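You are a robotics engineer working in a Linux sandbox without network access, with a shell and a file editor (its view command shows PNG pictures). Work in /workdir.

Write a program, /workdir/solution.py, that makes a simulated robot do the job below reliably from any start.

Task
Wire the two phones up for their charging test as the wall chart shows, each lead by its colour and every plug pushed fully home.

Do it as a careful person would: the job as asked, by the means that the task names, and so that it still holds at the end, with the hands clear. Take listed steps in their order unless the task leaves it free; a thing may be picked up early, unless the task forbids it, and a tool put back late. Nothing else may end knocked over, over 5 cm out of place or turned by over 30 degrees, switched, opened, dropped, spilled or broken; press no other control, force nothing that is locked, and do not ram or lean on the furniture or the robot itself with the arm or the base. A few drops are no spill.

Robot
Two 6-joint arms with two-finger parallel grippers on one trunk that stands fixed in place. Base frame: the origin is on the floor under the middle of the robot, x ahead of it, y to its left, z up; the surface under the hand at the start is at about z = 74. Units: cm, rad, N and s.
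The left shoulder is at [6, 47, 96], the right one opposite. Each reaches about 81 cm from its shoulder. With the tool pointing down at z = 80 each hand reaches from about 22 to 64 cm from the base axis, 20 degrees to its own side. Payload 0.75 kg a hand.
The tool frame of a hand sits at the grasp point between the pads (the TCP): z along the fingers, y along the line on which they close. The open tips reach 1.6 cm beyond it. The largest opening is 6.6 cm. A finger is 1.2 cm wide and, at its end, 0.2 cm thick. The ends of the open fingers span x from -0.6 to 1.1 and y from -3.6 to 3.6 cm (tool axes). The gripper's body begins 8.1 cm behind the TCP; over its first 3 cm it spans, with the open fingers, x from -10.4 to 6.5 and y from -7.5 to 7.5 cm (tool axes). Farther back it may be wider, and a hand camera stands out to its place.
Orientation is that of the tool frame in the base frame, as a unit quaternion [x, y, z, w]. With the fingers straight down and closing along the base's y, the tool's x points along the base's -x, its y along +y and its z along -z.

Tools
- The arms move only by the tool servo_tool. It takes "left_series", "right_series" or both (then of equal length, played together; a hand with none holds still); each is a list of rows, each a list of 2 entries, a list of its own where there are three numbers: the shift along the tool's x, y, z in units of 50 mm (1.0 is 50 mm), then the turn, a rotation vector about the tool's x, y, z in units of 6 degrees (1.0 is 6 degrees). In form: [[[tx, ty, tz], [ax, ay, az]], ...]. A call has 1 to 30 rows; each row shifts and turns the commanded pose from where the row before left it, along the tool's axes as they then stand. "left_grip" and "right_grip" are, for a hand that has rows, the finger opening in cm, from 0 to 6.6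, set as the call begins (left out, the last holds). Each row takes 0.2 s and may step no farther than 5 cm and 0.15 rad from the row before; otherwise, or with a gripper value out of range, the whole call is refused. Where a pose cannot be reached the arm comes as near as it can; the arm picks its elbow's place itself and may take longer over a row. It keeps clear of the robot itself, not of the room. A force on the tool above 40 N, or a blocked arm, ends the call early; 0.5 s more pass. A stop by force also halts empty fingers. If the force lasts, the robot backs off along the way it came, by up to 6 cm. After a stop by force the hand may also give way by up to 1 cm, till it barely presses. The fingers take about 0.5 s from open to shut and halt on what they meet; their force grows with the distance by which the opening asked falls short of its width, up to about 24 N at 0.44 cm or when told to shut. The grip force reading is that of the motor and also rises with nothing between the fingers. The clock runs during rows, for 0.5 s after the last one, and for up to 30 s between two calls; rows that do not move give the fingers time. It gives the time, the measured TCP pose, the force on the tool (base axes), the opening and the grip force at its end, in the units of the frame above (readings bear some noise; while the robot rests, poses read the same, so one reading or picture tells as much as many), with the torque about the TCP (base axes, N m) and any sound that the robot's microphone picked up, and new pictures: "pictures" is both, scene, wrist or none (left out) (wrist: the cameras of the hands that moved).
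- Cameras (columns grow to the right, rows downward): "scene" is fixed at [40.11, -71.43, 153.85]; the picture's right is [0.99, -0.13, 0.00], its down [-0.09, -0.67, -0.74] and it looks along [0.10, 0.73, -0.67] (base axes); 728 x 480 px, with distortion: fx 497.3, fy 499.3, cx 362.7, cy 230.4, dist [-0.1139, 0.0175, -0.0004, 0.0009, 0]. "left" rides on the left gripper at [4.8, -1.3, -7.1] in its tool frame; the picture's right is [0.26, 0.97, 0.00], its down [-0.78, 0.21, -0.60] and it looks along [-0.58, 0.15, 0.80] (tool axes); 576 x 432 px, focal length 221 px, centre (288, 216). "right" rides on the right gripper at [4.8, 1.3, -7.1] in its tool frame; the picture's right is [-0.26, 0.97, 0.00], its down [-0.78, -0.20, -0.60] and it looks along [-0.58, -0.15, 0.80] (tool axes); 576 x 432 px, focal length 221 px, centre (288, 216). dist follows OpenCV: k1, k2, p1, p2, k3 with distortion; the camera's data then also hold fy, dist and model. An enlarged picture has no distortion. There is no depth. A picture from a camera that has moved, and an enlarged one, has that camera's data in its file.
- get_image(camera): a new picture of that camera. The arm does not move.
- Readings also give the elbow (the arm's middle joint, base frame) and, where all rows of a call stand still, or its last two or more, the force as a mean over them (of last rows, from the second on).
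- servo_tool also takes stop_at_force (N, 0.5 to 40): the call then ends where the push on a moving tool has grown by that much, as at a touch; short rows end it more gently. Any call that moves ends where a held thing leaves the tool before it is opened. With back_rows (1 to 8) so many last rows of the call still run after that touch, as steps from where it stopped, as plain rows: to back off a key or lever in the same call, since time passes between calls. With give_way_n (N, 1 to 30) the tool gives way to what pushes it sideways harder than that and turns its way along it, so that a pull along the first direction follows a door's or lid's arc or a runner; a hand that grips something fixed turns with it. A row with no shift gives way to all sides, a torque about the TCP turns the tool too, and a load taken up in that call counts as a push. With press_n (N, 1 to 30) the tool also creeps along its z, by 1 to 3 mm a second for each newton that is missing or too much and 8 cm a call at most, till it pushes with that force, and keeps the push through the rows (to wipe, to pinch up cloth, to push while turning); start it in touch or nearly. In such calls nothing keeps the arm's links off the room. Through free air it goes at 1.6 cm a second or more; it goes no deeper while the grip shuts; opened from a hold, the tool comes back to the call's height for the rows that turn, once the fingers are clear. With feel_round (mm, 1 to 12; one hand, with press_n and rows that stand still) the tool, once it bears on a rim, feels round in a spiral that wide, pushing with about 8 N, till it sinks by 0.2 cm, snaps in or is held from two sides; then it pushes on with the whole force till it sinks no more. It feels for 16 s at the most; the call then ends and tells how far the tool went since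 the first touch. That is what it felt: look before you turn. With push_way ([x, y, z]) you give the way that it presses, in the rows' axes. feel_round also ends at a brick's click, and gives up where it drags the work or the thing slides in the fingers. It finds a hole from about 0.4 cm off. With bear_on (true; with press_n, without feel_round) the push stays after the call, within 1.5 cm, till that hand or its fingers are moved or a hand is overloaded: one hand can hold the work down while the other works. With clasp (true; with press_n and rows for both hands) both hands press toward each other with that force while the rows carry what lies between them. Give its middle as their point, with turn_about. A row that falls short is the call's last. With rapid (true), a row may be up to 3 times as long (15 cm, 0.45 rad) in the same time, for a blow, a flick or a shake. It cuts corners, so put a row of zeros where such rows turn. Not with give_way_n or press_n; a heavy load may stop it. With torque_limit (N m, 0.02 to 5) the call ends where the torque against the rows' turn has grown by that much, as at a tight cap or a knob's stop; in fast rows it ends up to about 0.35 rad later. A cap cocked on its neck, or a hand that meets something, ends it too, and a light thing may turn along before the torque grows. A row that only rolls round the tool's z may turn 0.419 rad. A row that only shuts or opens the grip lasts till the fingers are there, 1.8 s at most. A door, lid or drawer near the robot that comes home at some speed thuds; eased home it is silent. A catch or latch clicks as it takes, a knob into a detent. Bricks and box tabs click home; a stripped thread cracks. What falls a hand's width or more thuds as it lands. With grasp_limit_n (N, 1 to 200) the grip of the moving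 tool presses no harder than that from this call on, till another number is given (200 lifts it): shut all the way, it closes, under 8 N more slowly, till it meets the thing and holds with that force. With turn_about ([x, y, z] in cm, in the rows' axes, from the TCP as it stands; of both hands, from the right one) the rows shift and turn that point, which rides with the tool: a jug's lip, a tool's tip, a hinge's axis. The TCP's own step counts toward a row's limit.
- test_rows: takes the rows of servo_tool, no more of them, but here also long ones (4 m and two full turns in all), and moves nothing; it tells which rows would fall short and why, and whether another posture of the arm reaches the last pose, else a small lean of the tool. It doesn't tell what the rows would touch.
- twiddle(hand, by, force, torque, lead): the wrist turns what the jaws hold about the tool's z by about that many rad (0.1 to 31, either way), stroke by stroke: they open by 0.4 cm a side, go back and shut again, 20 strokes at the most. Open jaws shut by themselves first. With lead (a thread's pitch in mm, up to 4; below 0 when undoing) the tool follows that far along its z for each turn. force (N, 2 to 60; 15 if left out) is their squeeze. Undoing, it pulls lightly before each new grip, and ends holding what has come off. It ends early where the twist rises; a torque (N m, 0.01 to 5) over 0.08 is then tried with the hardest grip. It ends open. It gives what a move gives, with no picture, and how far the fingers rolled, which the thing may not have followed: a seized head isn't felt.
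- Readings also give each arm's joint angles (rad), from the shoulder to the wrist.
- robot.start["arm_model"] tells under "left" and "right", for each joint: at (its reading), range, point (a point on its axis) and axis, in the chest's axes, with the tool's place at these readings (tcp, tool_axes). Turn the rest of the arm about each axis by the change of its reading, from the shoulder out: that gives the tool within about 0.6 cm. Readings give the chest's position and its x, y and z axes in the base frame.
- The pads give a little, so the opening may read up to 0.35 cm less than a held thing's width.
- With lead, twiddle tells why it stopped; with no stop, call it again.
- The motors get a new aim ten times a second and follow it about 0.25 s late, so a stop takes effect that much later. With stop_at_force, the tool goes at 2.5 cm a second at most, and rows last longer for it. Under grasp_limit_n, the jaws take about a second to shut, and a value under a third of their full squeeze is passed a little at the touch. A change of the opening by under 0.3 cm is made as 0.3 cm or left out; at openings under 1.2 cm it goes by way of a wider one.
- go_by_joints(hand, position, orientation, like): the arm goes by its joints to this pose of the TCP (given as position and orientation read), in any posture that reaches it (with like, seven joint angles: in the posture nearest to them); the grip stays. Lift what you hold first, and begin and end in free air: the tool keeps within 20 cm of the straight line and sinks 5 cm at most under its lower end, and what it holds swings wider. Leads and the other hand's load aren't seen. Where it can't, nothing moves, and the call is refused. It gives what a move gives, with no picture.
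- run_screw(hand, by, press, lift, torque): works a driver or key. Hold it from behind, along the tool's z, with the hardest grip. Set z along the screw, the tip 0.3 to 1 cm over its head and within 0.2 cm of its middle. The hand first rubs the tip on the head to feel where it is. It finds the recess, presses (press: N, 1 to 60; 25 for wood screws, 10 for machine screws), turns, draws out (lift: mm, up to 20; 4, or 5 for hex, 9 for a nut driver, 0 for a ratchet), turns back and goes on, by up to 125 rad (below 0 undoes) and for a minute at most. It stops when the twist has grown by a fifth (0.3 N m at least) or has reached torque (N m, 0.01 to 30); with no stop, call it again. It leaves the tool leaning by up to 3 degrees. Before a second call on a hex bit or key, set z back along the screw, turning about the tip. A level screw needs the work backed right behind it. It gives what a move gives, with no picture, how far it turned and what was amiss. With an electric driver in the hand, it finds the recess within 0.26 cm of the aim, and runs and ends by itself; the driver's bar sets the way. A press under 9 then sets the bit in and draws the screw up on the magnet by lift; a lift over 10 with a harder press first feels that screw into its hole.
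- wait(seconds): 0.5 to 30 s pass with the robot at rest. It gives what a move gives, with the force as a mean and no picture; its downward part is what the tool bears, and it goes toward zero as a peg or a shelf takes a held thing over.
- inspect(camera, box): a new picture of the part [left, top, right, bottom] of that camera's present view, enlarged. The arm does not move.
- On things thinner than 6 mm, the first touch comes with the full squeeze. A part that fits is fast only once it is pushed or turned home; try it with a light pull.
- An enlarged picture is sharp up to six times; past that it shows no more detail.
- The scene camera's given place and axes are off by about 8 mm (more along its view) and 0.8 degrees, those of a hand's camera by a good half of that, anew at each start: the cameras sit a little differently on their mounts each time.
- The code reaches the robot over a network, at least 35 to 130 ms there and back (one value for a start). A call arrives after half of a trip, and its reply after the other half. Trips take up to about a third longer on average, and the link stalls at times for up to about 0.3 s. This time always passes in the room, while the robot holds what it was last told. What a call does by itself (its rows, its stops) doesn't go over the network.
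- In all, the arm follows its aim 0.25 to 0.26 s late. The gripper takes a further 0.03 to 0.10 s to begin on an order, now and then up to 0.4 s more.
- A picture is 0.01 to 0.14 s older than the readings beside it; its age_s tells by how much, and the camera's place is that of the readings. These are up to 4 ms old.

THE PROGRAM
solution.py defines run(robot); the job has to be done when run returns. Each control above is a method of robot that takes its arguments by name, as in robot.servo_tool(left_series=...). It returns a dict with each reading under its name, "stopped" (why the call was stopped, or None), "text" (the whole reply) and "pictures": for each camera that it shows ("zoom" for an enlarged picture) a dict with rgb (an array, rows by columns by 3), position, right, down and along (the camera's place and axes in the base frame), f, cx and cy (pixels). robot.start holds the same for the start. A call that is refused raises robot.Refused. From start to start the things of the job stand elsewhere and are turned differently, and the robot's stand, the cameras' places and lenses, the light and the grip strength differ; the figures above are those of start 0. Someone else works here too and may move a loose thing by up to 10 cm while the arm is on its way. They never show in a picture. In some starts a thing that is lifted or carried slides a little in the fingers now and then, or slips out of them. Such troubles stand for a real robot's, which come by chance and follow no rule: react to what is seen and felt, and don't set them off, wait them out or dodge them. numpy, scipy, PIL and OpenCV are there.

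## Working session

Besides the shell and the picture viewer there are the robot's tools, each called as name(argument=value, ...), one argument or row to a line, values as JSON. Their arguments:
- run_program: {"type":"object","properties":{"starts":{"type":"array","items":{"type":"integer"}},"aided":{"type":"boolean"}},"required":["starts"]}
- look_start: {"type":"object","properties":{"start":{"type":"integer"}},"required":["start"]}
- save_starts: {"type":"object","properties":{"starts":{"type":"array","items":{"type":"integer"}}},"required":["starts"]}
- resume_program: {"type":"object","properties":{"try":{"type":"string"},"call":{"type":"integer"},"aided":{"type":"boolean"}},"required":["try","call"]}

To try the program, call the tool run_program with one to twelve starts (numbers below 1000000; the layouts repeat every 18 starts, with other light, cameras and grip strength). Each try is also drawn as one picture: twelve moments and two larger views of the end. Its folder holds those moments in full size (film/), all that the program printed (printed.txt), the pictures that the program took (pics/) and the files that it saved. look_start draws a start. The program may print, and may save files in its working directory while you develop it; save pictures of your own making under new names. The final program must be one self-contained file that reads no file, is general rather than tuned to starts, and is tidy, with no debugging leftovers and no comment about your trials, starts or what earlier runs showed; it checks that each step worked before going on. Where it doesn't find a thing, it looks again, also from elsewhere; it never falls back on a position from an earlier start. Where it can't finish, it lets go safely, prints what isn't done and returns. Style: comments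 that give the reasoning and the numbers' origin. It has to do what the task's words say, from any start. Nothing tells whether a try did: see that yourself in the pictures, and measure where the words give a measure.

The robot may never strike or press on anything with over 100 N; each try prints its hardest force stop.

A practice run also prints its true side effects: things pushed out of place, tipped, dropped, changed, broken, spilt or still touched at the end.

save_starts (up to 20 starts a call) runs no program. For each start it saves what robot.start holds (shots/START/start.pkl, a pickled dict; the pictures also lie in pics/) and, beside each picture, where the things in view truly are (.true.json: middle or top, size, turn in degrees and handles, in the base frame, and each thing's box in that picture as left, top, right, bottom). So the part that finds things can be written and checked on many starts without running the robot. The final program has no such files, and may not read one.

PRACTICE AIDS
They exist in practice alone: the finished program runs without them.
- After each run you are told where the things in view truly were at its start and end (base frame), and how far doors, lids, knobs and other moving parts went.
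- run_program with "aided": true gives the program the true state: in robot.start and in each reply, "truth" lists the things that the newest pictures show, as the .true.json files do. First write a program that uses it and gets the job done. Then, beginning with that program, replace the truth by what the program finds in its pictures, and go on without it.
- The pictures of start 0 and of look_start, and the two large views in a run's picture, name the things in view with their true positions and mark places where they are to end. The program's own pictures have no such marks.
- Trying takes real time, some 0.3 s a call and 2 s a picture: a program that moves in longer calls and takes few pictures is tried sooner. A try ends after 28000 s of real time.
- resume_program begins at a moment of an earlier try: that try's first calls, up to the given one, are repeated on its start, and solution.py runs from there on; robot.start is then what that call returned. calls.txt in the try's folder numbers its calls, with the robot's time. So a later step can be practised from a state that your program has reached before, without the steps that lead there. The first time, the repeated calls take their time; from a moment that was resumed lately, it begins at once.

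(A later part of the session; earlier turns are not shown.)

run_program(
  starts=[3603,3604,3605,3607,3608,3609,3611,3614,3616,3629,3621,3625],
)

```text
start 3603: the program ran to its end; ended at 830 s after 508 calls; force stops 0; side effects: none; picture: runs/045_start3603/film.png
truly, at the start (base frame, cm): red lead middle [32.9, 20.5, 74.3]; red banana plug middle [45.3, 21.3, 74.5], turned -105.0 degrees; red banana plug middle [43.2, 13.6, 74.5], turned -105.0 degrees; black lead middle [26.1, 30.7, 74.3]; black banana plug middle [38.0, 34.4, 74.5], turned -91.0 degrees; black banana plug middle [37.8, 26.4, 74.5], turned -91.0 degrees; blue lead middle [31.0, -5.9, 74.2]; blue wide usb plug middle [42.4, -1.9, 74.5], turned -90.0 degrees; blue small usb plug middle [42.4, -9.9, 74.4], turned -90.0 degrees; white lead middle [28.3, -17.2, 74.2]; white wide usb plug middle [40.1, -14.4, 74.5], turned -96.0 degrees; white small usb plug middle [39.2, -22.4, 74.4], turned -96.0 degrees; phone holder middle [58.5, -14.9, 76.3], turned -86.0 degrees; bench supply middle [61.7, 30.6, 81.5], turned -83.0 degrees
truly, at the end (base frame, cm): red lead middle [40.6, 18.3, 76.0]; red banana plug middle [51.6, 26.3, 78.0], turned -83.0 degrees; red banana plug middle [52.3, 11.9, 78.0], turned -88.0 degrees; black lead middle [40.3, 23.3, 76.2]; black banana plug middle [50.9, 32.3, 78.0], turned -83.0 degrees; black banana plug middle [52.2, 16.4, 78.0], turned -88.0 degrees; blue lead middle [41.2, -9.5, 76.0]; blue wide usb plug middle [52.4, 1.4, 78.0], turned -88.0 degrees; blue small usb plug middle [50.0, -21.0, 78.0], turned -87.0 degrees; white lead middle [40.2, -0.5, 76.0]; white wide usb plug middle [52.3, 6.1, 78.0], turned -88.0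 degrees; white small usb plug middle [49.3, -10.0, 78.0], turned -86.0 degrees; bench supply middle [61.8, 30.6, 81.5], turned -83.0 degrees

start 3604: the program ran to its end; ended at 842 s after 524 calls; force stops 0; side effects: none; picture: runs/045_start3604/film.png
truly, at the start (base frame, cm): red lead middle [32.7, 2.5, 74.3]; red banana plug middle [44.2, 7.4, 74.5], turned -86.0 degrees; red banana plug middle [44.8, -0.6, 74.5], turned -86.0 degrees; black lead middle [27.1, 24.6, 74.3]; black banana plug middle [39.6, 24.0, 74.5], turned -112.0 degrees; black banana plug middle [36.6, 16.6, 74.5], turned -112.0 degrees; blue lead middle [30.3, -2.7, 74.3]; blue wide usb plug middle [40.9, 3.3, 74.5], turned -80.0 degrees; blue small usb plug middle [42.3, -4.6, 74.4], turned -80.0 degrees; white lead middle [28.9, -18.2, 74.2]; white wide usb plug middle [40.3, -14.3, 74.5], turned -91.0 degrees; white small usb plug middle [40.3, -22.3, 74.4], turned -90.0 degrees; charge meter middle [59.8, 11.3, 78.8], turned -86.0 degrees; phone holder middle [64.6, -13.2, 76.3], turned -85.0 degrees; bench supply middle [60.8, 31.3, 81.5], turned -83.0 degrees
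truly, at the end (base frame, cm): red lead middle [42.5, 14.8, 76.3]; red banana plug middle [50.6, 27.1, 78.0], turned -83.0 degrees; red banana plug middle [51.6, 13.8, 78.0], turned -85.0 degrees; black lead middle [39.3, 24.7, 75.9]; black banana plug middle [49.9, 33.1, 78.0], turned -83.0 degrees; black banana plug middle [51.3, 18.3, 78.0], turned -86.0 degrees; blue lead middle [46.3, -5.0, 76.8]; blue wide usb plug middle [51.9, 3.3, 78.0], turned -87.0 degrees; blue small usb plug middle [56.2, -19.4, 78.0], turned -87.0 degrees; white lead middle [42.8, -1.5, 76.2]; white wide usb plug middle [51.6, 8.0, 78.0], turned -85.0 degrees; white small usb plug middle [55.3, -8.4, 78.0], turned -85.0 degrees; bench supply middle [60.8, 31.3, 81.5], turned -83.0 degrees

start 3605: the program ran to its end; ended at 816 s after 512 calls; force stops 0; side effects: none; picture: runs/045_start3605/film.png
truly, at the start (base frame, cm): red lead middle [28.8, 14.1, 74.3]; red banana plug middle [39.1, 21.0, 74.5], turned -75.0 degrees; red banana plug middle [41.2, 13.3, 74.5], turned -75.0 degrees; black lead middle [33.6, 30.5, 74.3]; black banana plug middle [44.6, 36.5, 74.5], turned -80.0 degrees; black banana plug middle [45.9, 28.6, 74.5], turned -80.0 degrees; blue lead middle [32.0, -8.5, 74.2]; blue wide usb plug middle [41.5, -0.9, 74.5], turned -71.0 degrees; blue small usb plug middle [44.1, -8.4, 74.4], turned -73.0 degrees; white lead middle [30.0, -14.2, 74.4]; white wide usb plug middle [41.9, -13.2, 74.5], turned -102.0 degrees; white small usb plug middle [40.4, -20.3, 74.4], turned -102.0 degrees; charge meter middle [58.0, 10.5, 78.8], turned -90.0 degrees; phone holder middle [58.1, -13.2, 76.3], turned -91.0 degrees
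truly, at the end (base frame, cm): red lead middle [42.5, 20.6, 76.0]; red banana plug middle [56.9, 25.7, 78.0], turned -72.0 degrees; red banana plug middle [50.0, 13.5, 78.0], turned -90.0 degrees; black lead middle [41.3, 25.1, 76.1]; black banana plug middle [55.0, 31.4, 78.0], turned -72.0 degrees; black banana plug middle [50.0, 18.0, 78.0], turned -90.0 degrees; blue lead middle [39.2, -7.6, 76.0]; blue wide usb plug middle [49.7, 3.0, 78.0], turned -90.0 degrees; blue small usb plug middle [49.2, -18.6, 78.0], turned -92.0 degrees; white lead middle [38.7, 0.8, 76.0]; white wide usb plug middle [49.7, 7.7, 78.0], turned -90.0 degrees; white small usb plug middle [49.3, -7.7, 78.0], turned -90.0 degrees; bench supply middle [66.0, 31.9, 81.5], turned -72.0 degrees

start 3607: the program ran to its end; ended at 795 s after 517 calls; force stops 0; side effects: none; picture: runs/045_start3607/film.png
truly, at the start (base frame, cm): red lead middle [32.0, -6.8, 74.3]; red banana plug middle [43.3, -1.8, 74.5], turned -90.0 degrees; red banana plug middle [44.3, -9.8, 74.5], turned -84.0 degrees; black lead middle [30.2, 11.9, 74.3]; black banana plug middle [42.4, 14.3, 74.5], turned -98.0 degrees; black banana plug middle [41.4, 6.4, 74.5], turned -98.0 degrees; blue lead middle [25.8, -8.0, 74.3]; blue wide usb plug middle [38.1, -7.2, 74.5], turned -106.0 degrees; blue small usb plug middle [35.6, -14.7, 74.4], turned -102.0 degrees; white lead middle [30.9, -25.1, 74.2]; white wide usb plug middle [42.9, -23.6, 74.5], turned -102.0 degrees; white small usb plug middle [41.3, -31.4, 74.4], turned -102.0 degrees; bench supply middle [60.5, 14.5, 81.5], turned -92.0 degrees; charge meter middle [58.1, -4.5, 78.8], turned -87.0 degrees
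truly, at the end (base frame, cm): red lead middle [38.4, 4.7, 76.2]; red banana plug middle [49.8, 11.9, 78.0], turned -92.0 degrees; black lead middle [38.6, 10.5, 76.0]; black banana plug middle [50.0, 17.9, 78.0], turned -92.0 degrees; black banana plug middle [49.6, 2.6, 78.0], turned -87.0 degrees; blue lead middle [39.2, -23.2, 76.0]; blue wide usb plug middle [50.2, -12.4, 78.0], turned -87.0 degrees; blue small usb plug middle [48.4, -34.6, 78.0], turned -93.0 degrees; white lead middle [38.6, -14.9, 76.0]; white wide usb plug middle [49.9, -7.7, 78.0], turned -87.0 degrees; white small usb plug middle [48.8, -23.7, 78.0], turned -92.0 degrees; phone holder middle [57.5, -29.4, 76.3], turned -92.0 degrees

start 3608: the program ran to its end; ended at 791 s after 479 calls; force stops 0; side effects: none; picture: runs/045_start3608/film.png
truly, at the start (base frame, cm): red lead middle [36.1, 14.1, 74.3]; red banana plug middle [48.4, 16.0, 74.5], turned -100.0 degrees; red banana plug middle [47.0, 8.1, 74.5], turned -100.0 degrees; black lead middle [34.7, 27.6, 74.3]; black banana plug middle [45.8, 33.4, 74.5], turned -81.0 degrees; black banana plug middle [47.0, 25.5, 74.5], turned -81.0 degrees; blue lead middle [33.9, -2.8, 74.2]; blue wide usb plug middle [46.0, -3.7, 74.5], turned -114.0 degrees; blue small usb plug middle [42.7, -11.0, 74.4], turned -114.0 degrees; white lead middle [34.5, -16.9, 74.2]; white wide usb plug middle [46.3, -19.3, 74.5], turned -121.0 degrees; white small usb plug middle [42.2, -26.2, 74.4], turned -121.0 degrees; phone holder middle [61.8, -19.3, 76.3], turned -95.0 degrees; charge meter middle [62.0, 5.0, 78.8], turned -85.0 degrees
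truly, at the end (base frame, cm): red lead middle [43.8, 13.9, 76.0]; red banana plug middle [56.7, 20.5, 78.0], turned -82.0 degrees; red banana plug middle [53.7, 7.3, 78.0], turned -85.0 degrees; black lead middle [43.3, 18.9, 76.0]; black banana plug middle [55.8, 26.5, 78.0], turned -82.0 degrees; black banana plug middle [53.3, 11.8, 78.0], turned -85.0 degrees; blue lead middle [43.1, -13.2, 76.0]; blue wide usb plug middle [54.4, -3.2, 78.0], turned -85.0 degrees; blue small usb plug middle [52.4, -24.0, 78.0], turned -96.0 degrees; white lead middle [42.8, -4.9, 76.0]; white wide usb plug middle [54.0, 1.5, 78.0], turned -85.0 degrees; white small usb plug middle [53.3, -13.1, 78.0], turned -95.0 degrees

start 3609: the program ran to its end; ended at 864 s after 552 calls; force stops 0; side effects: none; picture: runs/045_start3609/film.png
truly, at the start (base frame, cm): red lead middle [34.3, 10.0, 74.3]; red banana plug middle [46.5, 12.7, 74.5], turned -96.0 degrees; red banana plug middle [45.6, 4.8, 74.5], turned -96.0 degrees; black lead middle [25.3, 27.8, 74.3]; black banana plug middle [36.1, 34.2, 74.5], turned -78.0 degrees; black banana plug middle [37.7, 26.3, 74.5], turned -78.0 degrees; blue lead middle [27.2, -0.2, 74.2]; blue wide usb plug middle [39.1, 2.3, 74.5], turned -98.0 degrees; blue small usb plug middle [38.0, -5.6, 74.4], turned -98.0 degrees; white lead middle [28.0, -18.9, 74.2]; white wide usb plug middle [38.8, -13.4, 74.5], turned -82.0 degrees; white small usb plug middle [39.9, -21.3, 74.4], turned -82.0 degrees; charge meter middle [59.2, 11.1, 78.8], turned -89.0 degrees; phone holder middle [65.4, -14.3, 76.3], turned -94.0 degrees
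truly, at the end (base frame, cm): red lead middle [42.8, 21.3, 76.0]; red banana plug middle [56.9, 26.6, 78.0], turned -79.0 degrees; red banana plug middle [51.1, 13.9, 78.0], turned -89.0 degrees; black lead middle [42.2, 26.1, 76.1]; black banana plug middle [55.7, 32.5, 78.0], turned -79.0 degrees; black banana plug middle [51.1, 18.4, 78.0], turned -89.0 degrees; blue lead middle [43.7, -8.7, 76.0]; blue wide usb plug middle [51.1, 3.4, 78.0], turned -88.0 degrees; blue small usb plug middle [56.1, -19.2, 78.0], turned -94.0 degrees; white lead middle [43.4, -1.5, 76.1]; white wide usb plug middle [51.0, 8.1, 78.0], turned -88.0 degrees; white small usb plug middle [56.9, -8.2, 78.0], turned -94.0 degrees

start 3611: the program ran to its end; ended at 715 s after 470 calls; force stops 0; side effects: none; picture: runs/045_start3611/film.png
truly, at the start (base frame, cm): red lead middle [32.4, 0.4, 74.3]; red banana plug middle [43.8, 5.5, 74.5], turned -85.0 degrees; red banana plug middle [44.5, -2.5, 74.5], turned -85.0 degrees; black lead middle [31.1, 18.5, 74.3]; black banana plug middle [42.4, 23.7, 74.5], turned -84.0 degrees; black banana plug middle [43.2, 15.7, 74.5], turned -84.0 degrees; blue lead middle [30.5, -18.1, 74.2]; blue wide usb plug middle [37.2, -8.1, 74.5], turned -53.0 degrees; blue small usb plug middle [42.0, -14.5, 74.4], turned -53.0 degrees; white lead middle [31.0, -29.6, 74.2]; white wide usb plug middle [42.4, -25.6, 74.5], turned -90.0 degrees; white small usb plug middle [42.4, -33.6, 74.4], turned -90.0 degrees; bench supply middle [60.6, 22.0, 81.5], turned -70.0 degrees; charge meter middle [57.5, -0.8, 78.8], turned -87.0 degrees
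truly, at the end (base frame, cm): red lead middle [39.2, 7.9, 76.1]; red banana plug middle [51.7, 15.5, 78.0], turned -70.0 degrees; red banana plug middle [49.3, 1.7, 78.0], turned -87.0 degrees; black lead middle [38.1, 12.3, 76.1]; black banana plug middle [49.6, 21.1, 78.0], turned -69.0 degrees; black banana plug middle [49.1, 6.2, 78.0], turned -87.0 degrees; blue lead middle [40.9, -20.2, 76.0]; blue wide usb plug middle [49.7, -8.8, 78.0], turned -86.0 degrees; blue small usb plug middle [52.5, -30.0, 78.0], turned -91.0 degrees; white lead middle [40.1, -12.1, 76.1]; white wide usb plug middle [49.4, -4.1, 78.0], turned -87.0 degrees; white small usb plug middle [52.4, -19.1, 78.0], turned -89.0 degrees; bench supply middle [60.6, 22.0, 81.5], turned -70.0 degrees

start 3614: the program ran to its end; ended at 969 s after 574 calls; force stops 0; side effects: none; picture: runs/045_start3614/film.png
truly, at the start (base frame, cm): red lead middle [37.8, 15.5, 74.3]; red banana plug middle [49.5, 19.8, 74.5], turned -88.0 degrees; red banana plug middle [49.7, 11.8, 74.5], turned -88.0 degrees; black lead middle [28.7, 23.4, 74.2]; black banana plug middle [41.2, 24.3, 74.5], turned -104.0 degrees; black banana plug middle [39.0, 16.7, 74.6], turned -103.0 degrees; blue lead middle [32.1, 2.6, 74.2]; blue wide usb plug middle [43.5, 6.5, 74.5], turned -90.0 degrees; blue small usb plug middle [43.5, -1.5, 74.4], turned -90.0 degrees; white lead middle [34.5, -13.7, 74.2]; white wide usb plug middle [46.2, -10.8, 74.5], turned -95.0 degrees; white small usb plug middle [45.5, -18.8, 74.4], turned -95.0 degrees; charge meter middle [62.7, 11.8, 78.8], turned -86.0 degrees; bench supply middle [67.5, 30.3, 81.5], turned -91.0 degrees; phone holder middle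 [61.2, -13.9, 76.3], turned -91.0 degrees
truly, at the end (base frame, cm): red lead middle [45.1, 20.4, 78.6]; red banana plug middle [56.9, 27.5, 78.0], turned -91.0 degrees; red banana plug middle [54.4, 14.1, 78.0], turned -86.0 degrees; black lead middle [44.4, 27.1, 76.0]; black banana plug middle [57.0, 33.5, 78.0], turned -91.0 degrees; black banana plug middle [54.1, 18.6, 78.0], turned -86.0 degrees; blue lead middle [43.6, -7.3, 76.0]; blue wide usb plug middle [54.9, 3.7, 78.0], turned -86.0 degrees; blue small usb plug middle [52.2, -19.3, 78.0], turned -92.0 degrees; white lead middle [42.8, 1.1, 76.0]; white wide usb plug middle [54.5, 8.3, 78.0], turned -86.0 degrees; white small usb plug middle [52.3, -8.3, 78.0], turned -90.0 degrees

start 3616: the program ran to its end; ended at 891 s after 563 calls; force stops 0; side effects: none; picture: runs/045_start3616/film.png
truly, at the start (base frame, cm): red lead middle [29.9, 0.9, 74.4]; red banana plug middle [36.8, 10.1, 74.5], turned -63.0 degrees; red banana plug middle [43.3, 3.5, 74.5], turned -63.0 degrees; black lead middle [30.2, 22.8, 74.3]; black banana plug middle [41.4, 28.3, 74.5], turned -82.0 degrees; black banana plug middle [42.5, 20.4, 74.5], turned -82.0 degrees; blue lead middle [26.6, -3.0, 74.3]; blue wide usb plug middle [38.7, -4.1, 74.6], turned -112.0 degrees; blue small usb plug middle [35.3, -11.2, 74.4], turned -114.0 degrees; white lead middle [34.5, -20.6, 74.2]; white wide usb plug middle [46.6, -20.7, 74.5], turned -110.0 degrees; white small usb plug middle [43.9, -28.2, 74.4], turned -110.0 degrees; charge meter middle [58.0, 0.7, 78.8], turned -100.0 degrees; phone holder middle [61.8, -24.1, 76.3], turned -97.0 degrees; bench supply middle [60.9, 20.6,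 81.5], turned -89.0 degrees
truly, at the end (base frame, cm): red lead middle [39.0, 11.7, 76.0]; red banana plug middle [50.4, 17.4, 78.0], turned -89.0 degrees; red banana plug middle [50.7, 5.0, 78.0], turned -100.0 degrees; black lead middle [39.5, 16.6, 76.2]; black banana plug middle [50.3, 23.4, 78.0], turned -89.0 degrees; black banana plug middle [51.5, 9.5, 78.0], turned -100.0 degrees; blue lead middle [40.7, -16.7, 76.0]; blue wide usb plug middle [48.5, -5.2, 78.0], turned -100.0 degrees; blue small usb plug middle [52.3, -28.4, 78.0], turned -98.0 degrees; white lead middle [41.1, -9.1, 76.1]; white wide usb plug middle [49.4, -0.6, 78.0], turned -100.0 degrees; white small usb plug middle [53.7, -17.5, 78.0], turned -97.0 degrees; bench supply middle [60.9, 20.6, 81.5], turned -89.0 degrees

start 3629: the program ran to its end; ended at 723 s after 472 calls; force stops 0; side effects: none; picture: runs/045_start3629/film.png
truly, at the start (base frame, cm): red lead middle [32.4, 0.4, 74.3]; red banana plug middle [43.8, 5.5, 74.5], turned -85.0 degrees; red banana plug middle [44.5, -2.5, 74.5], turned -85.0 degrees; black lead middle [31.1, 18.5, 74.3]; black banana plug middle [42.4, 23.7, 74.5], turned -84.0 degrees; black banana plug middle [43.2, 15.7, 74.5], turned -84.0 degrees; blue lead middle [30.5, -18.1, 74.2]; blue wide usb plug middle [37.2, -8.1, 74.5], turned -53.0 degrees; blue small usb plug middle [42.0, -14.5, 74.4], turned -53.0 degrees; white lead middle [31.0, -29.6, 74.2]; white wide usb plug middle [42.4, -25.6, 74.5], turned -90.0 degrees; white small usb plug middle [42.4, -33.6, 74.4], turned -90.0 degrees; charge meter middle [57.5, -0.8, 78.8], turned -87.0 degrees; phone holder middle [61.4, -24.5, 76.3], turned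 -89.0 degrees; bench supply middle [60.6, 22.0, 81.5], turned -70.0 degrees
truly, at the end (base frame, cm): red lead middle [39.2, 7.9, 76.1]; red banana plug middle [51.7, 15.5, 78.0], turned -70.0 degrees; red banana plug middle [49.3, 1.7, 78.0], turned -87.0 degrees; black lead middle [38.1, 12.3, 76.1]; black banana plug middle [49.6, 21.1, 78.0], turned -69.0 degrees; black banana plug middle [49.1, 6.2, 78.0], turned -87.0 degrees; blue lead middle [40.9, -20.2, 76.0]; blue wide usb plug middle [49.7, -8.8, 78.0], turned -86.0 degrees; blue small usb plug middle [52.6, -30.1, 78.0], turned -90.0 degrees; white lead middle [40.1, -12.2, 76.1]; white wide usb plug middle [49.4, -4.1, 78.0], turned -87.0 degrees; white small usb plug middle [52.4, -19.1, 78.0], turned -89.0 degrees; bench supply middle [60.6, 22.0, 81.5], turned -70.0 degrees

start 3621: the program ran to its end; ended at 899 s after 553 calls; force stops 0; side effects: none; picture: runs/045_start3621/film.png
truly, at the start (base frame, cm): red lead middle [32.9, 20.5, 74.3]; red banana plug middle [45.3, 21.3, 74.5], turned -105.0 degrees; red banana plug middle [43.2, 13.6, 74.5], turned -105.0 degrees; black lead middle [26.1, 30.7, 74.3]; black banana plug middle [38.0, 34.4, 74.5], turned -91.0 degrees; black banana plug middle [37.8, 26.4, 74.5], turned -91.0 degrees; blue lead middle [31.0, -5.9, 74.2]; blue wide usb plug middle [42.4, -1.9, 74.5], turned -90.0 degrees; blue small usb plug middle [42.4, -9.9, 74.4], turned -90.0 degrees; white lead middle [28.3, -17.2, 74.2]; white wide usb plug middle [40.0, -14.4, 74.5], turned -96.0 degrees; white small usb plug middle [39.2, -22.4, 74.4], turned -96.0 degrees; phone holder middle [58.5, -14.9, 76.3], turned -86.0 degrees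; charge meter middle [60.5, 9.2, 78.8], turned -88.0 degrees; bench supply middle [61.8, 30.6, 81.5], turned -83.0 degrees
truly, at the end (base frame, cm): red lead middle [40.6, 18.3, 76.0]; red banana plug middle [51.6, 26.3, 78.0], turned -83.0 degrees; red banana plug middle [52.3, 11.9, 78.0], turned -88.0 degrees; black lead middle [40.3, 23.4, 76.2]; black banana plug middle [50.9, 32.2, 78.0], turned -83.0 degrees; black banana plug middle [52.2, 16.4, 78.0], turned -88.0 degrees; blue lead middle [41.2, -9.5, 76.0]; blue wide usb plug middle [52.4, 1.4, 78.0], turned -88.0 degrees; blue small usb plug middle [49.9, -20.9, 78.0], turned -88.0 degrees; white lead middle [40.5, -0.2, 76.0]; white wide usb plug middle [52.3, 6.1, 78.0], turned -88.0 degrees; white small usb plug middle [49.3, -10.1, 78.0], turned -86.0 degrees; bench supply middle [61.8, 30.6, 81.5], turned -83.0 degrees

start 3625: the program ran to its end; ended at 918 s after 598 calls; force stops 0; side effects: none; picture: runs/045_start3625/film.png
truly, at the start (base frame, cm): red lead middle [32.0, -6.8, 74.3]; red banana plug middle [43.3, -1.9, 74.5], turned -90.0 degrees; red banana plug middle [44.3, -9.8, 74.5], turned -85.0 degrees; black lead middle [30.2, 11.9, 74.3]; black banana plug middle [42.4, 14.3, 74.5], turned -98.0 degrees; black banana plug middle [41.4, 6.4, 74.5], turned -98.0 degrees; blue lead middle [25.8, -8.0, 74.3]; blue wide usb plug middle [38.1, -7.2, 74.5], turned -106.0 degrees; blue small usb plug middle [35.6, -14.7, 74.4], turned -102.0 degrees; white lead middle [30.9, -25.2, 74.2]; white wide usb plug middle [42.9, -23.6, 74.5], turned -102.0 degrees; white small usb plug middle [41.2, -31.5, 74.4], turned -102.0 degrees; bench supply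 middle [60.5, 14.4, 81.5], turned -92.0 degrees; charge meter middle [58.1, -4.5, 78.8], turned -87.0 degrees; phone holder middle [57.5, -29.4, 76.3], turned -92.0 degrees
truly, at the end (base frame, cm): red lead middle [38.4, 5.1, 76.3]; red banana plug middle [49.8, 11.9, 78.0], turned -92.0 degrees; red banana plug middle [49.9, -1.9, 78.0], turned -87.0 degrees; black lead middle [38.6, 10.3, 76.0]; black banana plug middle [50.0, 17.9, 78.0], turned -92.0 degrees; black banana plug middle [49.6, 2.6, 78.0], turned -87.0 degrees; blue lead middle [39.2, -23.1, 76.0]; blue wide usb plug middle [50.2, -12.5, 78.0], turned -87.0 degrees; blue small usb plug middle [48.4, -34.6, 78.0], turned -94.0 degrees; white lead middle [38.6, -14.9, 76.0]; white wide usb plug middle [49.9, -7.8, 78.0], turned -87.0 degrees; white small usb plug middle [48.8, -23.7, 78.0], turned -92.0 degrees; phone holder middle [57.5, -29.4, 76.3], turned -92.0 degrees
```

```bash
cd /workdir && ls && cat tools/final.sh && ls runs 2>/dev/null | tail -5; cat tools/sm.sh
```

```text
__pycache__
exp1.py
exp3.py
exp4.py
exp5.py
exp6.py
exp7.py
exp8.py
exp9.py
old
pics
runs
sets
shots
solution.py
src
start0
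tools
view
#!/bin/bash
cd /workdir; cat src/[0-9]*.py | grep -v '#dev$' > ${1:-solution.py}; python3 -m py_compile ${1:-solution.py}; python3 tools/lint.py ${1:-solution.py}
045_start3614
045_start3616
045_start3621
045_start3625
045_start3629
#!/bin/bash
# sm.sh RUN START [pattern]: short summary of a try
grep -E "${3:-PLAN|ASIDE|SETBACK|\[[0-9]+\] \[.(stop|heard: [^s])|lost|opening|True$}" /workdir/runs/$(printf %03d $1)_start$2/notes.txt | grep -v loose | sed -e "s/banana plug into//; s/USB plug into//; s/'//g; s/  */ /g" | cut -c1-130
```

```bash
cd /workdir && ls runs | grep ^045; for d in runs/045_*; do s=${d##*start}; echo "== $s"; bash tools/sm.sh 45 $s 'SETBACK|MISS|stop|pop|DRAW|PAIR|ASIDE' | head -8; tail -3 $d/printed.txt; done
```

```text
045_start3603
045_start3604
045_start3605
045_start3607
045_start3608
045_start3609
045_start3611
045_start3614
045_start3616
045_start3621
045_start3625
045_start3629
== 3603
107 R ASIDE white wide meter OUT A [ 41.84 -14.16 74.48] [ 0. 0. -5.8] [38. 3. 74.48] [0. 0. 2.5] 64 False
286 L PAIR [(black, supply, 6.0), (black, meter, 3.8)]
382 R ASIDE white small holder white phone [ 40.43 -21.87 74.41] [ 0. 0. -71.9] [ 37. -24. 74.41] [0. 0. 3.7] 64 False
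== 3604
122 L PAIR [(black, supply, 6.0), (black, meter, 6.0)]
323 R ASIDE white wide meter OUT A [ 41.95 -14.29 74.48] [0. 0. 0.1] [36. 1. 74.48] [0. 0. 4.3] 64 False
396 R ASIDE blue small holder blue phone [44.01 -5.24 74.41] [ 0. 0. -58.6] [ 48. -19. 74.41] [0. 0. 5.3] 85 False
== 3605
105 R ASIDE white wide meter OUT A [ 42.54 -13.56 74.48] [ 0. 0. -19.5] [34. 8. 74.48] [0. 0. 0.5] 64 False
191 L PAIR [(red, meter, 5.3), (red, supply, 6.0)]
381 R ASIDE white small holder white phone [ 38.96 -17.72 74.41] [ 0. 0. -60.4] [ 36. -22. 74.41] [ 0. 0. -0.3] 64 False
== 3607
64 L PAIR [(black, supply, 6.0), (black, meter, 6.0)]
67 R ASIDE blue wide meter OUT B [39.49 -8.09 74.48] [ 0. 0. -17.1] [ 43. -14. 74.48] [0. 0. 2.6] 64 False
92 L PAIR [(black, supply, 6.0), (black, meter, 6.0)]
390 R ASIDE white small holder white phone [ 42.34 -32.64 74.41] [ 0. 0. -48.6] [ 40. -40. 74.41] [ 0. 0. -2.] 64 False
== 3608
164 L PAIR [(red, meter, 6.0), (red, supply, 6.0)]
353 R ASIDE white small holder white phone [ 43.53 -27.26 74.41] [ 0. 0. -64.9] [ 40. -29. 74.41] [ 0. 0. -4.] 64 False
== 3609
233 R ASIDE blue small holder blue phone [39.79 -8.43 74.41] [ 0. 0. -43.2] [44. -4. 74.41] [ 0. 0. -4.7] 64 False
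254 R ASIDE white wide meter OUT A [ 39.96 -14.13 74.48] [0. 0. 7.2] [36. 5. 74.48] [0. 0. 0.1] 64 False
406 L PAIR [(black, supply, 5.7), (black, meter, 5.5)]
406 L ASIDE black meter MINUS [39.03 26.03 74.55] [ 8. 0.8 10.9] [46. 18. 74.55] [0. 0. 0.3] 82 True
427 L PAIR [(black, supply, 6.0), (black, meter, 4.1)]
== 3611
212 L PAIR [(black, supply, 6.0), (black, meter, 3.3)]
344 R ASIDE white small holder white phone [ 44.05 -32.61 74.41] [ 0. 0. -58.6] [ 40. -34. 74.41] [0. 0. 2.3] 64 False
== 3614
106 R ASIDE white wide meter OUT A [ 47.82 -10.84 74.48] [ 0. 0. -5.2] [41. 6. 74.48] [0. 0. 4.6] 64 False
245 L PAIR [(red, meter, 4.1), (red, supply, 6.0)]
245 L ASIDE black meter MINUS [39.96 15.34 74.55] [ 0. 0. -64.3] [40. 28. 74.55] [0. 0. 4.5] 64 False
327 L ASIDE black meter MINUS [40.44 24.41 74.55] [ 0. 0. -57.] [38. 28. 74.55] [0. 0. 4.4] 64 False
449 R ASIDE white small holder white phone [ 46.65 -19. 74.41] [ 0. 0. -59.1] [ 44. -24. 74.41] [ 0. 0. -0.] 64 False
== 3616
53 L ASIDE blue wide meter OUT B [40.25 -4.69 74.48] [ 0. 0. -22.1] [42. 7. 74.48] [ 0. 0. -9.9] 64 False
80 L ASIDE red meter PLUS [44.41 3.76 74.55] [ 0. 0. 20.2] [45. 10. 74.55] [ 0. 0. -9.9] 64 False
358 R ASIDE blue small holder blue phone [ 36.87 -12.4 74.41] [ 0. 0. -41.2] [ 43. -11. 74.41] [ 0. 0. -6.9] 64 False
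423 R ASIDE white small holder white phone [ 44.2 -25.5 74.41] [ 0. 0. -52.4] [ 44. -32. 74.41] [ 0. 0. -6.9] 64 False
441 R ASIDE white small holder white phone [ 44.58 -31.22 74.41] [ 0. 0. -58.4] [ 43. -34. 74.41] [ 0. 0. -6.9] 64 False
== 3621
108 R ASIDE white wide meter OUT A [ 41.94 -14.16 74.48] [ 0. 0. -5.9] [36. 8. 74.48] [0. 0. 2.4] 64 False
236 L PAIR [(black, supply, 6.0), (black, meter, 4.0)]
332 L ASIDE white wide meter OUT A [36.59 8.68 74.48] [ 0. 0. 35.7] [44. 8. 74.48] [0. 0. 2.2] 82 True
401 R ASIDE white small holder white phone [ 38.97 -18.84 74.41] [ 0. 0. -68.7] [ 37. -24. 74.41] [0. 0. 3.8] 64 False
419 R ASIDE white small holder white phone [ 38.4 -24.4 74.41] [ 0. 0. -51.1] [ 35. -25. 74.41] [0. 0. 3.8] 64 False
== 3625
63 L PAIR [(black, supply, 6.0), (black, meter, 6.0)]
66 R ASIDE blue wide meter OUT B [39.43 -7.86 74.48] [ 0. 0. -16.7] [ 42. -13. 74.48] [0. 0. 2.9] 64 False
92 L PAIR [(black, supply, 6.0), (black, meter, 6.0)]
208 R ASIDE blue wide meter OUT B [ 42.09 -13.03 74.48] [ 0. 0. -17.7] [ 34. -13. 74.48] [0. 0. 2.9] 64 False
335 R ASIDE blue small holder blue phone [ 36.72 -15.19 74.41] [0. 0. 7.8] [ 39. -19. 74.41] [ 0. 0. -1.7] 64 False
403 R ASIDE white wide meter OUT A [ 44.09 -24.34 74.48] [ 0. 0. -12.3] [ 41. -17. 74.48] [0. 0. 3.6] 82 True
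472 R ASIDE white small holder white phone [ 42.35 -32.46 74.41] [ 0. 0. -48.8] [ 40. -40. 74.41] [ 0. 0. -1.7] 64 False
== 3629
211 L PAIR [(black, supply, 6.0), (black, meter, 3.3)]
348 R ASIDE white small holder white phone [ 43.99 -33.68 74.41] [ 0. 0. -61.3] [ 39. -34. 74.41] [0. 0. 1.7] 64 False
```

```bash
cd /workdir && ls runs/045_start3607 runs/045_start3607/film; grep -n SEATED runs/045_start3607/notes.txt | cut -c1-200
```

```text
runs/045_start3607:
calls.txt
dbg
film
film.png
log.pkl
notes.txt
pics
printed.txt
sightings.pkl
solution.py
states.pkl

runs/045_start3607/film:
00_0s.png
01_35s.png
02_65s.png
03_101s.png
04_146s.png
05_212s.png
06_266s.png
07_374s.png
08_519s.png
09_676s.png
10_751s.png
11_795s.png
287:485 R SEATED blue small USB plug into holder blue phone [ 0.02 -0.01  0.  ] [ 1.2 -0.3 -0.8] 1.0 64 (1.0, 55)
288:489 R SEATED white small USB plug into holder white phone [-0.01 -0.01  0.01] [ 0.   1.1 -0.2] 1.0 59 (0.89, 55)
289:493 R SEATED blue wide USB plug into meter OUT B [-0.04  0.01  0.07] [-0.2 -2.4  0.3] 1.0 91 (0.99, 74)
290:497 R SEATED white wide USB plug into meter OUT A [-0.06  0.01  0.08] [ 1.  -2.4  0.2] 1.0 88 (0.99, 108)
291:502 L SEATED red banana plug into meter PLUS [-0.    0.   -0.01] [ 0.7 -0.1 -0.3] 1.0 52 (1.0, 125)
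292:506 L SEATED black banana plug into meter MINUS [-0.02  0.01 -0.01] [ 0.1 -0.1 -0. ] 0.87 46 (0.98, 112)
293:510 L SEATED red banana plug into supply PLUS [ 0.05  0.   -0.01] [ 0.7 -0.1  0.1] 0.93 54 (1.0, 98)
294:514 L SEATED black banana plug into supply MINUS [ 0.05  0.02 -0.01] [ 1.5 -0.1  0.5] 0.76 44 (0.99, 94)
```

View /workdir/runs/045_start3607/film.png

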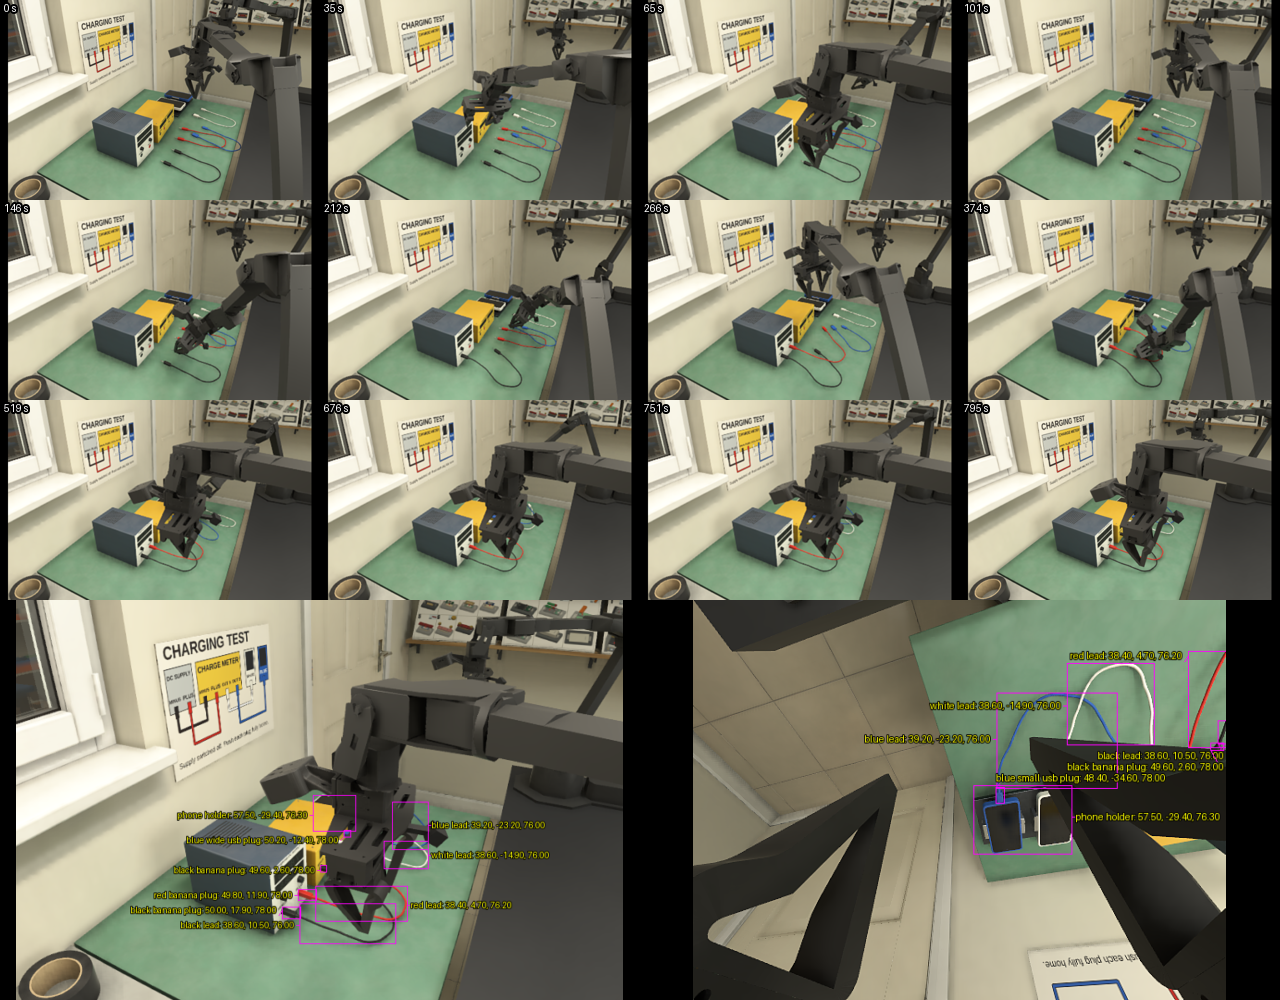

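```bash
cd /workdir && cp -r src old/src_045 && bash tools/final.sh && wc solution.py && grep -nE 'note\(|log\(|dbg|pickle|open\(|imwrite|#dev|truth|trial|start [0-9]|run [0-9]|TODO|XXX' solution.py | head -20
```

```text
undefined set()
unused [] []
attrs never read set()
self-attrs undefined set()
long []
  2250  14573 115134 solution.py
558:    logs = np.log(cv2.GaussianBlur(view.rgb, (0, 0), 0.6) + 4.0)
560:    mat = (redness < -0.03) & (blueness < 0.0) & (redness + blueness < -0.25) & (light > np.log(40))
706:    logs = np.log(sample(cv2.GaussianBlur(view.rgb, (0, 0), 2), pixels)[0] + 12)
1168:        level = np.log(cv2.GaussianBlur(view.rgb.mean(2), (0, 0), 1.5) + 10)
```

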